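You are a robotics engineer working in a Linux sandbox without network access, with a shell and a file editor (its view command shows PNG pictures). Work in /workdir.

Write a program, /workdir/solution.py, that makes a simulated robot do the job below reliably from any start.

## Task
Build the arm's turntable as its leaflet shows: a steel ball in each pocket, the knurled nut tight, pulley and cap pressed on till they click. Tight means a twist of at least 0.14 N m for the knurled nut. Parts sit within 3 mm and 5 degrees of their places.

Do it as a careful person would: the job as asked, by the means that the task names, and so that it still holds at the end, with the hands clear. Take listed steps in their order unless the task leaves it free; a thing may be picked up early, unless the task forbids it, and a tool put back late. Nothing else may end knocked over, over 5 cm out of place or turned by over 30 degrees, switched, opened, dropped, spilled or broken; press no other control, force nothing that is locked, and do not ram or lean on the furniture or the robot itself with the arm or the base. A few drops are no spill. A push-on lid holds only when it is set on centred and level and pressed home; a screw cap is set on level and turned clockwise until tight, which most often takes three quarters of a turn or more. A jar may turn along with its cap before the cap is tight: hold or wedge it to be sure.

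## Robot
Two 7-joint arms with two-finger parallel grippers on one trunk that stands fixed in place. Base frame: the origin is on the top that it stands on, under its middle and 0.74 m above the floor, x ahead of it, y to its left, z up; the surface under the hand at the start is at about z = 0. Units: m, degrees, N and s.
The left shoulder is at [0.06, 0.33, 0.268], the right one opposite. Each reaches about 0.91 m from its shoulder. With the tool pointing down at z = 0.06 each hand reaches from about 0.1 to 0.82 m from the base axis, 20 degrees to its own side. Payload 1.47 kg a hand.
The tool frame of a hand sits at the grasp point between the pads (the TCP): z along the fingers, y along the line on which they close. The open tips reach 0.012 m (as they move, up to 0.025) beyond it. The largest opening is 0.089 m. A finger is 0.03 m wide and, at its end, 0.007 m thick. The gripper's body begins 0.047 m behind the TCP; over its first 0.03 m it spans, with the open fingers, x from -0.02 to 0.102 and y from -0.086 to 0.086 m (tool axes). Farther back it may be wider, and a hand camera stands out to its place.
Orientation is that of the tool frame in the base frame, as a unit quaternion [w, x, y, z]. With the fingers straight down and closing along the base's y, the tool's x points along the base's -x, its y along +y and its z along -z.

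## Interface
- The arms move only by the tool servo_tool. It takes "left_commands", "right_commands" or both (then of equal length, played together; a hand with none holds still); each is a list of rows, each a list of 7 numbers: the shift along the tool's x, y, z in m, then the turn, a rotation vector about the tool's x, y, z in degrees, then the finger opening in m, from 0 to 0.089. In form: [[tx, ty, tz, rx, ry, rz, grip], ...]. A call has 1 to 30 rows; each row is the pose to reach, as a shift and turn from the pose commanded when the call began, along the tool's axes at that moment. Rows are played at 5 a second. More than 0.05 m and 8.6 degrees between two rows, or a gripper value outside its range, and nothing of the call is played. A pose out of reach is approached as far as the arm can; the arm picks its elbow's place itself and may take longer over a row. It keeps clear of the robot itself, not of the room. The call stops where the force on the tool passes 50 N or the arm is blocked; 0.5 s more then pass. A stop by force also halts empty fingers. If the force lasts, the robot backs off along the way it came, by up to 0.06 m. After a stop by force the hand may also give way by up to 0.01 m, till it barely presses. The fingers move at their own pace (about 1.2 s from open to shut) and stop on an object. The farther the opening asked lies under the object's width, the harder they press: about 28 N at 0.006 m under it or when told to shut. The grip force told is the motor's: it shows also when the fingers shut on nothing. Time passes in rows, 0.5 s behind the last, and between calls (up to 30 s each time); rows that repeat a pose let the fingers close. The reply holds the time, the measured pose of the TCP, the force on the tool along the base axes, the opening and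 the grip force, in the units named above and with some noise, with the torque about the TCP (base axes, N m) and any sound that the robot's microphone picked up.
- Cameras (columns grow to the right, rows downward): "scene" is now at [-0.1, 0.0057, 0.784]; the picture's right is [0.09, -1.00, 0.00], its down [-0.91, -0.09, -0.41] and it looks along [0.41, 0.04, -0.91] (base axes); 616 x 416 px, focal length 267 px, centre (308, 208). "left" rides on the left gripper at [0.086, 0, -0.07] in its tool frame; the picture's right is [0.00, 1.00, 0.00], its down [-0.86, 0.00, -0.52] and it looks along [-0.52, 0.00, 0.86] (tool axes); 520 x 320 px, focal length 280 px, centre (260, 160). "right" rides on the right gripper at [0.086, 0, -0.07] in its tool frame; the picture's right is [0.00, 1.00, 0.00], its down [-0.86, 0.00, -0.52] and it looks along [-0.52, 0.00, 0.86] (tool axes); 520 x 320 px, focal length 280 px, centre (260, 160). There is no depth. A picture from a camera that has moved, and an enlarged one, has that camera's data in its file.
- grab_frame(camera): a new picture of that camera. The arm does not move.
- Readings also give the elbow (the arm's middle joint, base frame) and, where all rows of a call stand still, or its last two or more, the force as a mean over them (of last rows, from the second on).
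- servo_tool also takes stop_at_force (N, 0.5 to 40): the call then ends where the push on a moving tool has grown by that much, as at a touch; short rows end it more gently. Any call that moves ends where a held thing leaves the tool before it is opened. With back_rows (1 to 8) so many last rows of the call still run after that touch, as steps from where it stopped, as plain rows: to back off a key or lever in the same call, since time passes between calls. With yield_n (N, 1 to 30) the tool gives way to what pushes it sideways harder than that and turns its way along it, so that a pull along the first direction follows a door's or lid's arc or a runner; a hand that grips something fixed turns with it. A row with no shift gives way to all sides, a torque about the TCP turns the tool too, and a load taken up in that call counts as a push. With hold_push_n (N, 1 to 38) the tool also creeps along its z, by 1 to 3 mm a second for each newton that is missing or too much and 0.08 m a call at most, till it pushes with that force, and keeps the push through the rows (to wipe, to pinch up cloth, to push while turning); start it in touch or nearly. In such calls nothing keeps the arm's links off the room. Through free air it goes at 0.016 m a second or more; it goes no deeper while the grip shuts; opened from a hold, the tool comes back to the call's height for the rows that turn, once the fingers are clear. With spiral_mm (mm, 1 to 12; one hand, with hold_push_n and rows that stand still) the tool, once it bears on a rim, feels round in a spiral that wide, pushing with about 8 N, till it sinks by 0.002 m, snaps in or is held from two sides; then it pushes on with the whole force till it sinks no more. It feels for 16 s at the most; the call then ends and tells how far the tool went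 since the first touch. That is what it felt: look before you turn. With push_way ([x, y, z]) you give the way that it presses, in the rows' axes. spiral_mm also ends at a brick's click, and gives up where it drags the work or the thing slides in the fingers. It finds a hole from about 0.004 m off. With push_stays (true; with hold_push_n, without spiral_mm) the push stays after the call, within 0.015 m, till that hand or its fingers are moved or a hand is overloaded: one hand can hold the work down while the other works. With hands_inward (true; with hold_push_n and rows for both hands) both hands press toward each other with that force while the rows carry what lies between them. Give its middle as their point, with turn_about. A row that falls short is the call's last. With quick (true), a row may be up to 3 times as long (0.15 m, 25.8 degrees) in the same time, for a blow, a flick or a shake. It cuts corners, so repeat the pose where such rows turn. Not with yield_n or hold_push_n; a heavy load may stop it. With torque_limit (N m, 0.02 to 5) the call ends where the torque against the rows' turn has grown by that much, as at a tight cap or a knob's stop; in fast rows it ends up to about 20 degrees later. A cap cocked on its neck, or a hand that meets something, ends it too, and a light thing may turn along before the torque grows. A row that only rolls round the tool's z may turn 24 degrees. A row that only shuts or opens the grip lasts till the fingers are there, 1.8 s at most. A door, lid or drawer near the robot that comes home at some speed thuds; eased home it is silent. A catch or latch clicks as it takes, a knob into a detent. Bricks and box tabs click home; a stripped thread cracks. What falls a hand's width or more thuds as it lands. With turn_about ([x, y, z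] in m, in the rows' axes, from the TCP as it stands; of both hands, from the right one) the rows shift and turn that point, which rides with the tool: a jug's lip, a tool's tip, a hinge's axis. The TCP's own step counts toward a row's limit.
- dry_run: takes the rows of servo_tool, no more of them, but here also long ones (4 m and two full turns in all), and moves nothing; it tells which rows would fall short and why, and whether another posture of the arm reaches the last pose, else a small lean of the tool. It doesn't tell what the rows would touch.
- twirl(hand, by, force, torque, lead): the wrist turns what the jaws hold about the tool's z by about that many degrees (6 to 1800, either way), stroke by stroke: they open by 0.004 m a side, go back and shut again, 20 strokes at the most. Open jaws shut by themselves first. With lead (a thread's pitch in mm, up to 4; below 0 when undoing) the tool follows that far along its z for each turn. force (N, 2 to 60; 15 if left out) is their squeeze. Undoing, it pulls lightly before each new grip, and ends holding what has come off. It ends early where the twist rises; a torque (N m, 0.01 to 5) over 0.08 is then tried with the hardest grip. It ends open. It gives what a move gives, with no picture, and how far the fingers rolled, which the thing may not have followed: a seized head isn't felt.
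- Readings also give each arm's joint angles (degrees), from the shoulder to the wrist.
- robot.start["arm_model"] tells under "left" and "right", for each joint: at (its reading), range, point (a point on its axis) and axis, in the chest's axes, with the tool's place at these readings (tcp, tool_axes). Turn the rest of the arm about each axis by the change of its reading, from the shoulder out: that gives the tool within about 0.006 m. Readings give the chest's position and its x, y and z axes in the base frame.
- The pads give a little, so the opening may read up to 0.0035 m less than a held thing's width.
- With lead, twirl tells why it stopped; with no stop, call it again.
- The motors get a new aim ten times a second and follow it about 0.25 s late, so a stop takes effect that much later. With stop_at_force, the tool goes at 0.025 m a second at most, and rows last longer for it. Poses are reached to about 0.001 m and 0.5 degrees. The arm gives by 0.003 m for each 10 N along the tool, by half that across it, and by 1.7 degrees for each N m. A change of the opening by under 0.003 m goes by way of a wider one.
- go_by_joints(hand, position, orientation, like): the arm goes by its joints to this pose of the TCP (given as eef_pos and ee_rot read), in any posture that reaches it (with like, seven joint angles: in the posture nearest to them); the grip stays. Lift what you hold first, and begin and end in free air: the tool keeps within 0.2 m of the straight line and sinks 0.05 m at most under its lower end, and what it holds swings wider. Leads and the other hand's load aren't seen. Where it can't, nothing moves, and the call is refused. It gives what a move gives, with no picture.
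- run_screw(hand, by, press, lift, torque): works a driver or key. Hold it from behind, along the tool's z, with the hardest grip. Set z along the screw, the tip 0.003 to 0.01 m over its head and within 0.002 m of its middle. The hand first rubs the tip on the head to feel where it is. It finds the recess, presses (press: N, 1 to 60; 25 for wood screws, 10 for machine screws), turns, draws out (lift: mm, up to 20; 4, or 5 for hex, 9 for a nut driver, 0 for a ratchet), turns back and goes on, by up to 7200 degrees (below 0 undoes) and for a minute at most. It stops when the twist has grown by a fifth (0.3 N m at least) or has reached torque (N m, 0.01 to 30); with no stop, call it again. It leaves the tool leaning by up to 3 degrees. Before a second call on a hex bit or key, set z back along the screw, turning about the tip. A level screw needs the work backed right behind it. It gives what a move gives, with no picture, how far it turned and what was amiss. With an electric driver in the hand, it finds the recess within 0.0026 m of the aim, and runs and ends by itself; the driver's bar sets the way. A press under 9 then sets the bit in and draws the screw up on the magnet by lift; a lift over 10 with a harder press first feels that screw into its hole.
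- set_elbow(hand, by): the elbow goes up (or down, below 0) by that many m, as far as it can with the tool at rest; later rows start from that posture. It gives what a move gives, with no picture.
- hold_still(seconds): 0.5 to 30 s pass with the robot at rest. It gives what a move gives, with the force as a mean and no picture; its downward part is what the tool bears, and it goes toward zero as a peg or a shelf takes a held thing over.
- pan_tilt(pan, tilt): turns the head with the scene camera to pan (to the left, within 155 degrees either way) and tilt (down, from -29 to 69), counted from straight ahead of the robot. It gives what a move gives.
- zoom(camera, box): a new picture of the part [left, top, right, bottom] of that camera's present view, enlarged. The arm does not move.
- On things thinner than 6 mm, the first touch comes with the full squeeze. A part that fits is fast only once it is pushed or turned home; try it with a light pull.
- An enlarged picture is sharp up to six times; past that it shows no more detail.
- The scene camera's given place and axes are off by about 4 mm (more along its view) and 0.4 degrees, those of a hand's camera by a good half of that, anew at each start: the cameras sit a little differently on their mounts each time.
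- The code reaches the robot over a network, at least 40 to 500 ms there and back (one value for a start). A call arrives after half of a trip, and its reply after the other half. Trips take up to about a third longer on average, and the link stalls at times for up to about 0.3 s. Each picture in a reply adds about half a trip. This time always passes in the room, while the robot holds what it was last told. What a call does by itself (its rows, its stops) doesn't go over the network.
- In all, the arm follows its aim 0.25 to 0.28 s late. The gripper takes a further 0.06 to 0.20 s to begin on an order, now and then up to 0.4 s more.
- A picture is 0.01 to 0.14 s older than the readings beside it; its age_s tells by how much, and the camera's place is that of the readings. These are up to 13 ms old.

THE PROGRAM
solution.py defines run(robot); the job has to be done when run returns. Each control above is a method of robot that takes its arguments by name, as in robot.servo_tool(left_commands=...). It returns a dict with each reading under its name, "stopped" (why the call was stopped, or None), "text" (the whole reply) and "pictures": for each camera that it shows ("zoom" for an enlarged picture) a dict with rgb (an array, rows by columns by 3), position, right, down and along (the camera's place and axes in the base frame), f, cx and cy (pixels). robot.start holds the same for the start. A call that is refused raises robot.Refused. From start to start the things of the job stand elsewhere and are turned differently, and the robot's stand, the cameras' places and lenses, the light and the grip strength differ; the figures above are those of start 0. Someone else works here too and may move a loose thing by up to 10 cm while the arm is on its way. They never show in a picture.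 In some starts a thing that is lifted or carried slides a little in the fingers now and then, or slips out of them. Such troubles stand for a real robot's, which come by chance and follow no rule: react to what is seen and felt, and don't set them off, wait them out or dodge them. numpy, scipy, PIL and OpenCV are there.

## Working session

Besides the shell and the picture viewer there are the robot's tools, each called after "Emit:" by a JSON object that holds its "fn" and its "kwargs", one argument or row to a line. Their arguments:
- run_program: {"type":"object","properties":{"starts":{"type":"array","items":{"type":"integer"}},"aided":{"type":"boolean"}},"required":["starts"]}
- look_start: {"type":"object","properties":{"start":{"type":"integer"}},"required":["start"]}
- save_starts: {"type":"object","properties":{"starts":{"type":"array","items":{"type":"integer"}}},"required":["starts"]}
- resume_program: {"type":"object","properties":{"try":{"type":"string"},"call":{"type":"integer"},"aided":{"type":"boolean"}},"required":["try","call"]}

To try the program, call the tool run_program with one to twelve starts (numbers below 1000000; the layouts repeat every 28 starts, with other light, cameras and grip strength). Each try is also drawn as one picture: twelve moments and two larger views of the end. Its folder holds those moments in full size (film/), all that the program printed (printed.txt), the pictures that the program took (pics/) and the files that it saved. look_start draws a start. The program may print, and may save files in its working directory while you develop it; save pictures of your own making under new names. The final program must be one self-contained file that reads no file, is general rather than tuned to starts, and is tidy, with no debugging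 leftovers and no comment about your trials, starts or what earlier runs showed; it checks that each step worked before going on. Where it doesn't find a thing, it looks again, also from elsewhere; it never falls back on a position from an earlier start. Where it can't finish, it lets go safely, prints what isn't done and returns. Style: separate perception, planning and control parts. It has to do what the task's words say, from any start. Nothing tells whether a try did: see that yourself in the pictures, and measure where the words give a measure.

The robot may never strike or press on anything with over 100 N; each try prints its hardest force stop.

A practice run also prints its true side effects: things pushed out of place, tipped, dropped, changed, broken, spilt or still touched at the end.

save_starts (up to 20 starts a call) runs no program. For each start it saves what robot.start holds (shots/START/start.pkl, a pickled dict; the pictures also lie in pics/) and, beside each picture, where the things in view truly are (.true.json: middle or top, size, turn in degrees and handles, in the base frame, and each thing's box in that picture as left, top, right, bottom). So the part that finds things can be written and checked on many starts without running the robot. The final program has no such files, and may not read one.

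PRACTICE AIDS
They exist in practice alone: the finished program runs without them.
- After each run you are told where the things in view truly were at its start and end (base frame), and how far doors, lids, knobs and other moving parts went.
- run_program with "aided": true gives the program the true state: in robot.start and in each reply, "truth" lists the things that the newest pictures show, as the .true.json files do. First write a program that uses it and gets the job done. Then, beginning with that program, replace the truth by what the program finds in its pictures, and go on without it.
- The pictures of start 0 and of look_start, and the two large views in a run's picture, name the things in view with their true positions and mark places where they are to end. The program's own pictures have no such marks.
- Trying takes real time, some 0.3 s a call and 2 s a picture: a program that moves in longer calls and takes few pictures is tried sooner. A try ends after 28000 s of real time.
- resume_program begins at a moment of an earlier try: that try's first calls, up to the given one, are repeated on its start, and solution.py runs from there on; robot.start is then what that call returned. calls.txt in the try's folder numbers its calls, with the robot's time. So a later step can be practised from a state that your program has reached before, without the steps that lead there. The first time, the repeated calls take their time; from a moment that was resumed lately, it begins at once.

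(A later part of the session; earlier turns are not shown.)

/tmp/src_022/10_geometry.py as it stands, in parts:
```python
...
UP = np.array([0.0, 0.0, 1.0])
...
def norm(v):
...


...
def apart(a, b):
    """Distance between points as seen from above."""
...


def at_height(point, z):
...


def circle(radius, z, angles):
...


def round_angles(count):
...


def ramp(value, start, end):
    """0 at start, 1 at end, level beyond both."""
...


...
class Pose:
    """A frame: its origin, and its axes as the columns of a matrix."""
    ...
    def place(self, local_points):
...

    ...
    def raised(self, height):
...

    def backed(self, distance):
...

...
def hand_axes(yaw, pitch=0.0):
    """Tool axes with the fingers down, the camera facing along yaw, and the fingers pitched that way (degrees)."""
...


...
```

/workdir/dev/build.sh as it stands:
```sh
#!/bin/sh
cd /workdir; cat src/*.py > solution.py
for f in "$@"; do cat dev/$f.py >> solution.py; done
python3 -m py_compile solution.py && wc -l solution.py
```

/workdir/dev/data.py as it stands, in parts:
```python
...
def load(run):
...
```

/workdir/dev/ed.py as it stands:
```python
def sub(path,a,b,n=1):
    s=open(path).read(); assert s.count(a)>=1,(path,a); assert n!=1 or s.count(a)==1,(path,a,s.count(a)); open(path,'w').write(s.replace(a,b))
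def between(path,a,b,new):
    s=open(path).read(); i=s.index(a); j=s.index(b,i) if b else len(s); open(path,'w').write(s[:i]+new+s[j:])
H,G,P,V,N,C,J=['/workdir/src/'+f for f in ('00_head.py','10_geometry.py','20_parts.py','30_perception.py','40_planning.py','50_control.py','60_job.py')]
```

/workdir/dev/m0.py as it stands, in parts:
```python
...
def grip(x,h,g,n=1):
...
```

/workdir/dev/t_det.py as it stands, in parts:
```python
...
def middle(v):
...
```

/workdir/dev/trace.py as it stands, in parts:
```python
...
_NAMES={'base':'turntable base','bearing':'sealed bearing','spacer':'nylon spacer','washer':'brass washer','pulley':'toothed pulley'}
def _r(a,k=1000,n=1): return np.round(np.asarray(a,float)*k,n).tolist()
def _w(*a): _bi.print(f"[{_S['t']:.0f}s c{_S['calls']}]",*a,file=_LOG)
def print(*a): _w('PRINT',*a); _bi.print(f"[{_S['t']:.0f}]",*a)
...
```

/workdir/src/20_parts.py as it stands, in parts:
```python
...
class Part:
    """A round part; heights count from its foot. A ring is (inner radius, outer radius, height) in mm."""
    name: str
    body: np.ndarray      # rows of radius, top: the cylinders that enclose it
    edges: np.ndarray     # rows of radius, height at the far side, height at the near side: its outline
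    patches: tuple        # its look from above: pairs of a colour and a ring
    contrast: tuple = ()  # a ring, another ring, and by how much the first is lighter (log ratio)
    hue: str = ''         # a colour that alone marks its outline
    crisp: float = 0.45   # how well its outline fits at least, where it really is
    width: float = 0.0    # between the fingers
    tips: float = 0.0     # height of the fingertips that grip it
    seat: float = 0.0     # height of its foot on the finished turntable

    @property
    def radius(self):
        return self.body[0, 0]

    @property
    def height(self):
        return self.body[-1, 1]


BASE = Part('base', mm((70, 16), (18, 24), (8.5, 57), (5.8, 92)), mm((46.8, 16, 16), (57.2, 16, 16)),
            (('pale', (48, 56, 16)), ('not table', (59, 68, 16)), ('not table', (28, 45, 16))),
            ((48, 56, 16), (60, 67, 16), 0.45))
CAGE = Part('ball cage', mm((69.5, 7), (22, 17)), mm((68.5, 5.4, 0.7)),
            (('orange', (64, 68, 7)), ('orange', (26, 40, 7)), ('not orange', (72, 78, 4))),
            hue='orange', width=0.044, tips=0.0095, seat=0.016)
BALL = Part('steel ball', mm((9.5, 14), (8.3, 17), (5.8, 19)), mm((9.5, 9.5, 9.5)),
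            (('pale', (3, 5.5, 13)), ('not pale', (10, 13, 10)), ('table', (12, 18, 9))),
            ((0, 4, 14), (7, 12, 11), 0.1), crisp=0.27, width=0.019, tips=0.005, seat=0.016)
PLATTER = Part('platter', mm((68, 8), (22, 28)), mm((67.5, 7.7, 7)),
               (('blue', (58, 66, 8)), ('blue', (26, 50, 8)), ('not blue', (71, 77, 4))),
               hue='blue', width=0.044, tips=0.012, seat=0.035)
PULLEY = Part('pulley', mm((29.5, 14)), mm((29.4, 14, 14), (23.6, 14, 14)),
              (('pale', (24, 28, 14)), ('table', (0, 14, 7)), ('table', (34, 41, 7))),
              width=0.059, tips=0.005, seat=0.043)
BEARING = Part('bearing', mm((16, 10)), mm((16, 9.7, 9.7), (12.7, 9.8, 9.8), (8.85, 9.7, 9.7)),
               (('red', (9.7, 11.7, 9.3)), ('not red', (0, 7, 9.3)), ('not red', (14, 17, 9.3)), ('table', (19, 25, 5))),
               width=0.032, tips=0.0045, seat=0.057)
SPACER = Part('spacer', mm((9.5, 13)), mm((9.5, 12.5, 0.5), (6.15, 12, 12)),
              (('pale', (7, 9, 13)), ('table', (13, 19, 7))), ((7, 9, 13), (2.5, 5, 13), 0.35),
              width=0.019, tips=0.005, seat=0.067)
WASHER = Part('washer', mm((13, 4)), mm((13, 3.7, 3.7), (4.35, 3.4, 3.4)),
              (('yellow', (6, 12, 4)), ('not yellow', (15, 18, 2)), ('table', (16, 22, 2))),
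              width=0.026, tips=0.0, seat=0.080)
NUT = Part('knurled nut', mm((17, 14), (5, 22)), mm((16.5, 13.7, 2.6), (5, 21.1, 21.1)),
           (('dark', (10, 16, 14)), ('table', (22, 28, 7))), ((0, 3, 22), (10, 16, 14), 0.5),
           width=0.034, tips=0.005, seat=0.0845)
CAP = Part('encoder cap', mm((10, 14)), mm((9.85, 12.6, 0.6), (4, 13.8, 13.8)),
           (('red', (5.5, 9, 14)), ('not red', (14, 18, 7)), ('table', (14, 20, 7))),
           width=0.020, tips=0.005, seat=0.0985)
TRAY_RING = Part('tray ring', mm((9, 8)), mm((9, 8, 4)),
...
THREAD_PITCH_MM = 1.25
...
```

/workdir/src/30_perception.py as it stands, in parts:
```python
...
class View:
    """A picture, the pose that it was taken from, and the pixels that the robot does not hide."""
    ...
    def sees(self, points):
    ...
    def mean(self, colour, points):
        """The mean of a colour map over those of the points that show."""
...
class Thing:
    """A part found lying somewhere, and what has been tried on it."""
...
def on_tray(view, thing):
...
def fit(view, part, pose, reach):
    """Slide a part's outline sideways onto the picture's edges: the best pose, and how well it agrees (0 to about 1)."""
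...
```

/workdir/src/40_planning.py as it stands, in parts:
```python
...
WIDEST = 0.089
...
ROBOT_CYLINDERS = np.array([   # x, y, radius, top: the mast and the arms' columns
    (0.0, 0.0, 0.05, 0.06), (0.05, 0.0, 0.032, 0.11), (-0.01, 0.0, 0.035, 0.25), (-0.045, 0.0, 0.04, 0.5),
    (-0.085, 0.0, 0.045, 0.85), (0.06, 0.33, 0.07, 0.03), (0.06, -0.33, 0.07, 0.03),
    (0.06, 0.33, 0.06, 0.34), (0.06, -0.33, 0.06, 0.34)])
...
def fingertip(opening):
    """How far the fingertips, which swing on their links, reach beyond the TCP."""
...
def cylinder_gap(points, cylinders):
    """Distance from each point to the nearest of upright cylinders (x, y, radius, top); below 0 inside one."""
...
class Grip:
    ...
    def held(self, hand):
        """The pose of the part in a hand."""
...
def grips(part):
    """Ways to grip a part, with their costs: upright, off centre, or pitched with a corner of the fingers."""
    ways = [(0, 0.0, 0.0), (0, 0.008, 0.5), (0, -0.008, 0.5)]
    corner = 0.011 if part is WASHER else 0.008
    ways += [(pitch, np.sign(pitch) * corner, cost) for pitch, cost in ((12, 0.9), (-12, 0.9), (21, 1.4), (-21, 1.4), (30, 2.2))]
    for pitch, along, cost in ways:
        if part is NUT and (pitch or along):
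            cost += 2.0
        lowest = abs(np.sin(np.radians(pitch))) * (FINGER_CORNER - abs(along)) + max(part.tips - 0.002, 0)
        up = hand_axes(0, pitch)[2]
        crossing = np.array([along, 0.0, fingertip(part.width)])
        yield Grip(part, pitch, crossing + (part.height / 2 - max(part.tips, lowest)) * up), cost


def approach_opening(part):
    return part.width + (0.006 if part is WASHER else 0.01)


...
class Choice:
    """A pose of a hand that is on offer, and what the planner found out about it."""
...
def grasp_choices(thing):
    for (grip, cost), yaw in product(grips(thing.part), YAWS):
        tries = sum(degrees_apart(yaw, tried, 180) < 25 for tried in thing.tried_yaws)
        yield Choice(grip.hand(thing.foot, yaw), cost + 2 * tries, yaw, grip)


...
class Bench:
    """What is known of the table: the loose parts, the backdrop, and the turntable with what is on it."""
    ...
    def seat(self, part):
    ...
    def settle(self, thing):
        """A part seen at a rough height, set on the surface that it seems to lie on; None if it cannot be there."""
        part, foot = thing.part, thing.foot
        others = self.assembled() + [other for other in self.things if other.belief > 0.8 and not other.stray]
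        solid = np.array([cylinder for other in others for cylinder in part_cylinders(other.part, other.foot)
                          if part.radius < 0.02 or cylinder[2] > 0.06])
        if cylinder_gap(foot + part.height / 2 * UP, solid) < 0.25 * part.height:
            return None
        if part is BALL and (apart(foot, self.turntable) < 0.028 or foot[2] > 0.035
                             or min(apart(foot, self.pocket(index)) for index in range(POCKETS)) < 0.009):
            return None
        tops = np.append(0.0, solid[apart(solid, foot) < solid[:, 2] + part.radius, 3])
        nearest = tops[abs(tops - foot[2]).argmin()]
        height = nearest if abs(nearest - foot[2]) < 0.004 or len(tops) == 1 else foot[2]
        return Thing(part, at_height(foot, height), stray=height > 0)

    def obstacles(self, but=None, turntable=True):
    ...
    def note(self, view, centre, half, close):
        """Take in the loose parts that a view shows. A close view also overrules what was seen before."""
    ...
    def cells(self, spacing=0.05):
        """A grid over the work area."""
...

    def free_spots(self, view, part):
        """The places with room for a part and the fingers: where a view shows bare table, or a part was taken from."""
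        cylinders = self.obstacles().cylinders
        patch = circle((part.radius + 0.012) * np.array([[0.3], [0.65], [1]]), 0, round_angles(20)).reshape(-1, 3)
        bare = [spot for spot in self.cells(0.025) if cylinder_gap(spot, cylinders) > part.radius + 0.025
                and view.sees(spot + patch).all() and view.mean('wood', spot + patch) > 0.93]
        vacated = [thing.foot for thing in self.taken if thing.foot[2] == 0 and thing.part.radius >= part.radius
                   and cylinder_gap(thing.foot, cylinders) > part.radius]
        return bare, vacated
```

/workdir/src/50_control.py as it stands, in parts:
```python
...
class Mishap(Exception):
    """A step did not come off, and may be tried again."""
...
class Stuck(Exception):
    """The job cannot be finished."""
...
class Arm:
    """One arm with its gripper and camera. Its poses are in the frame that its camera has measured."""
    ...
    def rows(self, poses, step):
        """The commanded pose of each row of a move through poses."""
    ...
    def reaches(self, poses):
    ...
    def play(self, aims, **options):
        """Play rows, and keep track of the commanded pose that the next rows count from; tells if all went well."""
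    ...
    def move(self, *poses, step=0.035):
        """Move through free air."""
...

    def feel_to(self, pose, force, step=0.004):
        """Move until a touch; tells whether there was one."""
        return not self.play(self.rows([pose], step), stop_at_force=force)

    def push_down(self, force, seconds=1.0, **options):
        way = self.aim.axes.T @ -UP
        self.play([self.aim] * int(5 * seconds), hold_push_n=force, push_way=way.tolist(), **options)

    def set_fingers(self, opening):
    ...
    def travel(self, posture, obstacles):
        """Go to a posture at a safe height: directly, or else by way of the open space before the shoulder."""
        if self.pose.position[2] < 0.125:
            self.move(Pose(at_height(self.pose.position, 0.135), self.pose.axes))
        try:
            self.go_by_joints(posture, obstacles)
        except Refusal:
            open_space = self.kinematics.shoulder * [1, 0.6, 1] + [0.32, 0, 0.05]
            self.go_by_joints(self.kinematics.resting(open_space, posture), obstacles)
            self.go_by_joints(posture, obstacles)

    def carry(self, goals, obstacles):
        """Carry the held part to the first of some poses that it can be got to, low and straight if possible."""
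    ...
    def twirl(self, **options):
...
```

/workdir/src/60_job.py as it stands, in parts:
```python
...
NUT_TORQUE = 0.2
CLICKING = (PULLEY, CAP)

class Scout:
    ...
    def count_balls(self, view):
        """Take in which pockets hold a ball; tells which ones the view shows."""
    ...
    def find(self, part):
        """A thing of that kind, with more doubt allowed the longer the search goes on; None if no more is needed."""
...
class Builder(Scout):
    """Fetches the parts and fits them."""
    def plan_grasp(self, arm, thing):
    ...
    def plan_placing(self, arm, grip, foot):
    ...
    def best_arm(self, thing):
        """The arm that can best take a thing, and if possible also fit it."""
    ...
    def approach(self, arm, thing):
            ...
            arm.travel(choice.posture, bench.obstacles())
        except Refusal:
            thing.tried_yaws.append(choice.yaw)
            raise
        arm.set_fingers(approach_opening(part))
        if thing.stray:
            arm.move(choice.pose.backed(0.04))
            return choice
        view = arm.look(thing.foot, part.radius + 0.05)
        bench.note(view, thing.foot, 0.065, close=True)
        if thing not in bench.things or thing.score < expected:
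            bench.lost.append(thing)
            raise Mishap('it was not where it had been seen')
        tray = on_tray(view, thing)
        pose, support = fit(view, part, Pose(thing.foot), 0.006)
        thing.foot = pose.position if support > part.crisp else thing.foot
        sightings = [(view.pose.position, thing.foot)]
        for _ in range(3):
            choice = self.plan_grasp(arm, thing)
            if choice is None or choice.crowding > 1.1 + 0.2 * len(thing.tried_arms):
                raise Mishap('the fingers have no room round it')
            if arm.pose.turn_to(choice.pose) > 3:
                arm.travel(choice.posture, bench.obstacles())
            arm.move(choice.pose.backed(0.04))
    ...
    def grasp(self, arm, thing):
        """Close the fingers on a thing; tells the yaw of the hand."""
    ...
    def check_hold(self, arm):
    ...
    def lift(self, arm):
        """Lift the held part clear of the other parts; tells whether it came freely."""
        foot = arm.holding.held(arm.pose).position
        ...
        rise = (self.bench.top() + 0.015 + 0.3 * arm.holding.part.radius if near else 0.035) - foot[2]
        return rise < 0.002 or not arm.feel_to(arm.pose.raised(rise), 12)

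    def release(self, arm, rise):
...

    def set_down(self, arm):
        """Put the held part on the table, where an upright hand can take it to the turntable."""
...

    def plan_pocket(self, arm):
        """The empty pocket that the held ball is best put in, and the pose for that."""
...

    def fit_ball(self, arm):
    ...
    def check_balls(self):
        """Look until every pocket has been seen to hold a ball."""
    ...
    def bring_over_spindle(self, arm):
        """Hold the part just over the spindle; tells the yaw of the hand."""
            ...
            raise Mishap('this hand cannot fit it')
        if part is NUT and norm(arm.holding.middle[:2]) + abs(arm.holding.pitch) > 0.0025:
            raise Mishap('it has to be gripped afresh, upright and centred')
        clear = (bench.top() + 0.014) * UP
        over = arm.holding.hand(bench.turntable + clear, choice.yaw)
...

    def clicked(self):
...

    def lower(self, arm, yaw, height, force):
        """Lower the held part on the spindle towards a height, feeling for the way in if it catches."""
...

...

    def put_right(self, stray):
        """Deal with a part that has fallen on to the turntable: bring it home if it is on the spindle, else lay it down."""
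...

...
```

```bash
cd /workdir && rm -rf /tmp/src_024 && cp -r src /tmp/src_024 && cat > /tmp/e.py <<'E'
import sys; sys.path.insert(0,'/workdir/dev')
from ed import *
# parts
sub(P,"width=0.059, tips=0.005","width=0.059, tips=0.004")
sub(P,"width=0.032, tips=0.0045, seat=0.057)","width=0.032, tips=0.0025, seat=0.057, slack=0.007)")
sub(P,"width=0.019, tips=0.005, seat=0.067","width=0.019, tips=0.004, seat=0.067")
sub(P,"width=0.034, tips=0.005","width=0.034, tips=0.004")
sub(P,"width=0.020, tips=0.005","width=0.020, tips=0.004")
sub(P,"""    seat: float = 0.0     # height of its foot on the finished turntable
""","""    seat: float = 0.0     # height of its foot on the finished turntable
    slack: float = 0.003  # how far over its seat it may be let go
""")
# planning
sub(N,"""        if part is NUT and (pitch or along):
            cost += 2.0
""","")
sub(N,"""def approach_opening(part):""",'''def needs_fresh_grip(thing, grip):
    """The nut has to turn about the tool's axis, and the thin washer has to lie level and deep between the pads."""
    if thing.part is NUT:
        return bool(grip.pitch or norm(grip.middle[:2]) > 0.0025)
    return thing.part is WASHER and bool(grip.pitch or thing.foot[2] > 0)


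def approach_opening(part):''')
sub(N,"yield Choice(grip.hand(thing.foot, yaw), cost + 2 * tries, yaw, grip)","yield Choice(grip.hand(thing.foot, yaw), cost + 2 * tries + 2 * needs_fresh_grip(thing, grip), yaw, grip)")
sub(N,"""        part, foot = thing.part, thing.foot
        others =""","""        part, foot = thing.part, thing.foot
        if part is WASHER and apart(foot, self.turntable) < 0.007 and foot[2] > part.seat:
            return replace(thing, stray=True)
        others =""")
sub(N,"stray=height > 0)","stray=bool(height > 0))")
between(N,"    def free_spots(self, view, part):",None,'''    def free_spots(self, view, part, hand):
        """Places to set a part down, the handiest first: where a view shows bare table, or a part was taken from."""
        cylinders = self.obstacles().cylinders
        patch = circle((part.radius + 0.012) * np.array([[0.3], [0.65], [1]]), 0, round_angles(20)).reshape(-1, 3)

        def bother(spot):
            return (apart(spot, hand) + 3 * ramp(apart(spot, self.turntable), 0.2, 0.5) + ramp(spot[0], 0.2, 0.1)
                    + ramp(cylinder_gap(spot, ROBOT_CYLINDERS), 0.2, 0.1) + ramp(cylinder_gap(spot, cylinders) - part.radius, 0.06, 0))

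        bare = [spot for spot in self.cells(0.025) if cylinder_gap(spot, cylinders) > part.radius + 0.025
                and view.sees(spot + patch).all() and view.mean('wood', spot + patch) > 0.93]
        vacated = [thing.foot for thing in self.taken if thing.foot[2] == 0 and thing.part.radius >= part.radius
                   and cylinder_gap(thing.foot, cylinders) > part.radius]
        return sorted(bare, key=bother)[:45:3] + sorted(vacated, key=bother)
''')
# control
sub(C,"def feel_to(self, pose, force, step=0.004):","def feel_to(self, pose, force, step=0.002):")
sub(C,"""    def push_down(self""",'''    def way_up(self, rise):
        """A pose so much higher: straight up, or back along the fingers where the arm would meet itself."""
        above = self.pose.raised(rise)
        return above if self.reaches([above]) else self.pose.backed(rise / -self.pose.axes[2, 2])

    def push_down(self''')
sub(C,"self.move(Pose(at_height(self.pose.position, 0.135), self.pose.axes))","self.move(self.way_up(0.135 - self.pose.position[2]))")
# job
sub(J,"CLICKING = (PULLEY, CAP)","CLICKING = {PULLEY: 0.05, CAP: 0.0}   # with the opening at which the fingertips bear on their tops")
between(J,"        view = arm.look(thing.foot, part.radius + 0.05)\n","        sightings = [(view.pose.position, thing.foot)]",'''        view, known = arm.look(thing.foot, part.radius + 0.05), list(bench.things)
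        bench.note(view, thing.foot, 0.065, close=True)
        tray = on_tray(view, thing)
        pose, support = fit(view, part, Pose(thing.foot), 0.006)
        if thing not in bench.things or thing.score < expected:
            if part is BALL or support < part.crisp:
                thing.tried_yaws.append(choice.yaw)
                bench.lost.append(thing)
                raise Mishap('it was not where it had been seen')
            bench.things, thing.score = known, expected + 0.05   # the outline shows, so it is glare that hides the colour
        thing.foot = pose.position if support > part.crisp else thing.foot
''')
sub(J,"return rise < 0.002 or not arm.feel_to(arm.pose.raised(rise), 12)","return rise < 0.002 or not arm.feel_to(arm.way_up(rise), 12, step=0.004)")
between(J,"    def set_down(self, arm):","    def plan_pocket",'''    def plan_setting_down(self, arm):
        """A free spot for the held part, if possible one with room for an upright grip, and the pose for it."""
        part, offers = arm.holding.part, []
        for spot in self.bench.free_spots(self.head.look(self.bench.turntable, 0.4), part, arm.pose.position):
            choice = self.plan_placing(arm, arm.holding, spot)
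            if choice and choice.crowding < (1.1 if part is WASHER else 0.6):
                grasps = [self.plan_grasp(other, Thing(part, spot)) for other in self.arms]
                offers.append((min((grasp.cost for grasp in grasps if grasp), default=np.inf), spot, choice))
                if offers[-1][0] < 1.5:
                    break
        if not offers:
            raise Stuck(f'there is no room to set the {part.name} down')
        return min(offers, key=lambda offer: offer[0])[1:]

    def set_down(self, arm):
        """Put the held part on the table, to be gripped afresh."""
        part = arm.holding.part
        spot, choice = self.plan_setting_down(arm)
        arm.carry([choice.pose.raised(0.03 + 0.4 * part.radius)], self.bench.obstacles())
        arm.feel_to(choice.pose.raised(-0.003), 3)
        self.check_hold(arm)
        self.bench.things.append(Thing(part, spot))
        self.release(arm, 0.05)

''')
sub(J,"""        if part is NUT and norm(arm.holding.middle[:2]) + abs(arm.holding.pitch) > 0.0025:
            raise Mishap('it has to be gripped afresh, upright and centred')
""","")
between(J,"    def lower(self, arm","    def put_right",'''    def lower(self, arm, yaw, height):
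        """Lower the held part on the spindle towards a height, feeling for the way in if it catches."""
        part = arm.holding.part
        for catches in range(4):
            if catches:
                arm.push_down(6, spiral_mm=2)
            hand = arm.holding.hand(self.bench.turntable + (height - 0.002) * UP, yaw)
            if arm.pose.position[2] - hand.position[2] > 0.001 and not self.clicked():
                arm.feel_to(hand, 6 if part in CLICKING else 4)
            self.check_hold(arm)
            if arm.holding.held(arm.pose).position[2] < height + part.slack or self.clicked():
                return
        raise Mishap('it does not go down on the spindle')

    def press_home(self, arm, part, yaw):
        """Press on a part's top with the fingertips till it clicks."""
        opening = CLICKING[part]
        touching = Pose(self.bench.seat(part) + (part.height + fingertip(opening)) * UP, hand_axes(yaw))
        arm.set_fingers(opening)
        arm.move(touching.raised(0.04), touching.raised(0.012), step=0.02)
        for force in (15, 25, 35):
            if not self.clicked():
                arm.feel_to(touching.raised(-0.015), force)
        arm.move(touching.raised(0.05), step=0.02)

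    def screw_on(self, arm):
        """Turn the nut down the thread until the twist says that it is tight."""
        for _ in range(6):
            report = arm.twirl(by=720, lead=THREAD_PITCH_MM, torque=NUT_TORQUE)
            if 'nothing' in report:
                raise Mishap('the fingers lost it while turning')
            if 'twist' in report and arm.holding.held(arm.pose).position[2] < NUT.seat + NUT.slack:
                return
        raise Mishap('it does not get tight')

    def sits_in_place(self, view, part):
        pose, support = fit(view, part, Pose(self.bench.seat(part)), 0.004)
        return support > part.crisp and apart(pose.position, self.bench.turntable) < 0.0025

    def seat_part(self, arm, yaw):
        """Bring the held part home on the spindle, let go, and see that it sits in its place."""
        bench, part = self.bench, arm.holding.part
        look = partial(arm.look, bench.seat(part) + part.height / 2 * UP, part.radius + 0.012)
        self.lower(arm, yaw, BASE.height - 0.002 if part is NUT else part.seat)
        if part is WASHER and not self.sits_in_place(look(), part):
            raise Mishap('it has tipped in the fingers')
        if part is NUT:
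            self.screw_on(arm)
        self.release(arm, max(0.05, 0.125 - part.seat))
        bench.lost.append(Thing(part, bench.turntable, stray=True))
        if part in CLICKING and not self.clicked():
            self.press_home(arm, part, yaw)
            if not self.clicked():
                raise Mishap('it did not click')
        view = look()
        if not self.sits_in_place(view, part):
            raise Mishap('it does not sit in its place')
        bench.mounted.append(part)
        if part is CAGE:
            self.count_balls(view)

    def fetch_and_fit(self, part):
        thing = self.find(part)
        if thing is None:
            self.check_balls()
        elif thing.stray:
            self.put_right(thing)
        else:
            arm = self.best_arm(thing)
            self.grasp(arm, thing)
            if not self.lift(arm):
                raise Mishap('it did not come up with the hand')
            if needs_fresh_grip(thing, arm.holding):
                self.set_down(arm)
            elif part is BALL:
                self.fit_ball(arm)
            else:
                self.seat_part(arm, self.bring_over_spindle(arm))

''')
E
python3 /tmp/e.py && dev/build.sh trace && grep -n "def release" -A6 src/60_job.py
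```

```text
1865 solution.py
317:    def release(self, arm, rise):
318-        arm.set_fingers(arm.holding.part.width + 0.007)
319-        arm.holding = None
320-        arm.move(arm.pose.raised(rise), step=0.02)
321-
322-    def plan_setting_down(self, arm):
323-        """A free spot for the held part, if possible one with room for an upright grip, and the pose for it."""
```

```bash
cd /workdir && sed -i 's/arm.push_down(6, spiral_mm=2)/arm.push_down(8, spiral_mm=2)/' src/60_job.py && cat > dev/drop.py <<'E'


# ======== dev: inject drops on the way to the turntable to practise recovery
_D=dict(todo={},rng=None,bench=None)
_binit=Bench.__init__
SEED=0
CHANCE={'ball cage':0.15,'steel ball':0.4,'platter':0.15,'pulley':0.3,'bearing':0.3,'spacer':0.4,'washer':0.3,'knurled nut':0.5,'encoder cap':0.7}
def _bi2(s,m):
    _binit(s,m); _D['bench']=s; r=_D['rng']=np.random.default_rng(int(abs(m[0]*1e6+m[1]*1e7))+SEED)
    _D['todo']={k:r.random()<p for k,p in CHANCE.items()}; _w('PLAN',[k for k in CHANCE if _D['todo'][k]])
Bench.__init__=_bi2
_move=Arm.move
def _mv(s,*poses,step=0.035):
    b,rng=_D['bench'],_D['rng']
    if s.holding and _D['todo'].get(s.holding.part.name):
        P=s.holding.part; aims=s.rows(poses,step); d=np.array([apart(s.holding.held(a).position,b.turntable) for a in aims])
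        if d[-1]<(0.07 if P is BALL else 0.01) and len(aims)>4 and d[0]>0.08 and (P is not BALL or rng.random()<0.3):
            want=rng.uniform(0,0.13); k=int(np.argmax(d<=max(want,d[-1]+1e-6)))
            _D['todo'][P.name]=False
            s.play(aims[:max(k-2,1)]); rest=(aims+aims[-1:]*6)[max(k-2,1):][:6]
            s.grip_order=min(P.width+0.012,WIDEST); s.play(rest); s.look(b.turntable+0.04*UP,0.3)
            T=[t for t in _S['truth'] if t['name']==_NAMES.get(P.name,P.name)]
            _w('DROP',P.name,round(want*1000),[(_r(np.array(t['centre'])-b.turntable,n=0),t['tilt']) for t in T if P is not BALL or abs(apart(t['centre'],b.turntable)-0.052)>0.003 and apart(t['centre'],b.turntable)<0.2])
            raise Mishap('DROP')
    _move(s,*poses,step=step)
Arm.move=_mv
E
dev/build.sh trace drop && python3 -c "
import sys; sys.path.insert(0,'dev')
import pickle,time,numpy as np
from lib import *
class R: pass
r=R(); r.start=pickle.load(open('shots/4/start.pkl','rb')); r.Refused=Exception
b=Builder(r); b.bench.turntable=np.array([0.18,0.01,0]); b.bench.mounted=[BASE,CAGE,PLATTER,PULLEY]
v=View(r.start['pictures']['scene'],b.head.wood)
t=time.time(); S=b.bench.free_spots(v,NUT,np.array([0.185,-0.207,0.06])); print(time.time()-t)
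for s in S: 
    t=time.time(); print(np.round(s,3),[ (round(g.cost,2),g.grip.pitch) if g else None for g in [b.plan_grasp(a,Thing(NUT,s)) for a in b.arms]],round(time.time()-t,2))
"; cat dev/lib.py | head -20
```

```text
1891 solution.py
0.21324610710144043
[ 0.3  -0.09  0.  ] [(0.2, 0), (0.36, 0)] 0.9
[ 0.35 -0.09  0.  ] [(0.18, 0), (0.29, 0)] 0.93
[ 0.35 -0.04  0.  ] [(0.2, 0), (0.28, 0)] 1.08
[ 0.38 -0.04  0.  ] [(0.19, 0), (0.51, 0)] 0.99
[ 0.3  -0.07  0.  ] [(0.2, 0), (0.29, 0)] 0.73
[0.33 0.09 0.  ] [(0.24, 0), (0.28, 0)] 1.04
[0.3  0.11 0.  ] [(0.35, 0), (0.28, 0)] 1.04
[0.28 0.14 0.  ] [(0.27, 0), (0.29, 0)] 1.08
[0.33 0.14 0.  ] [(0.49, 0), (0.3, 0)] 1.0
[0.3  0.09 0.  ] [(0.3, 0), (0.27, 0)] 0.6
[ 0.38 -0.09  0.  ] [(0.18, 0), (0.28, 0)] 0.98
[0.28 0.11 0.  ] [(0.25, 0), (0.28, 0)] 0.61
[ 0.4  -0.01  0.  ] [(0.2, 0), (0.26, 0)] 0.92
[ 0.4  -0.04  0.  ] [(0.19, 0), (0.26, 0)] 1.07
[0.38 0.11 0.  ] [(0.23, 0), (0.31, 0)] 0.97
import glob,pickle,time,sys
exec('\n'.join(open(f).read() for f in sorted(glob.glob('/workdir/src/*.py'))))
np.set_printoptions(precision=2,suppress=True,linewidth=170)
```

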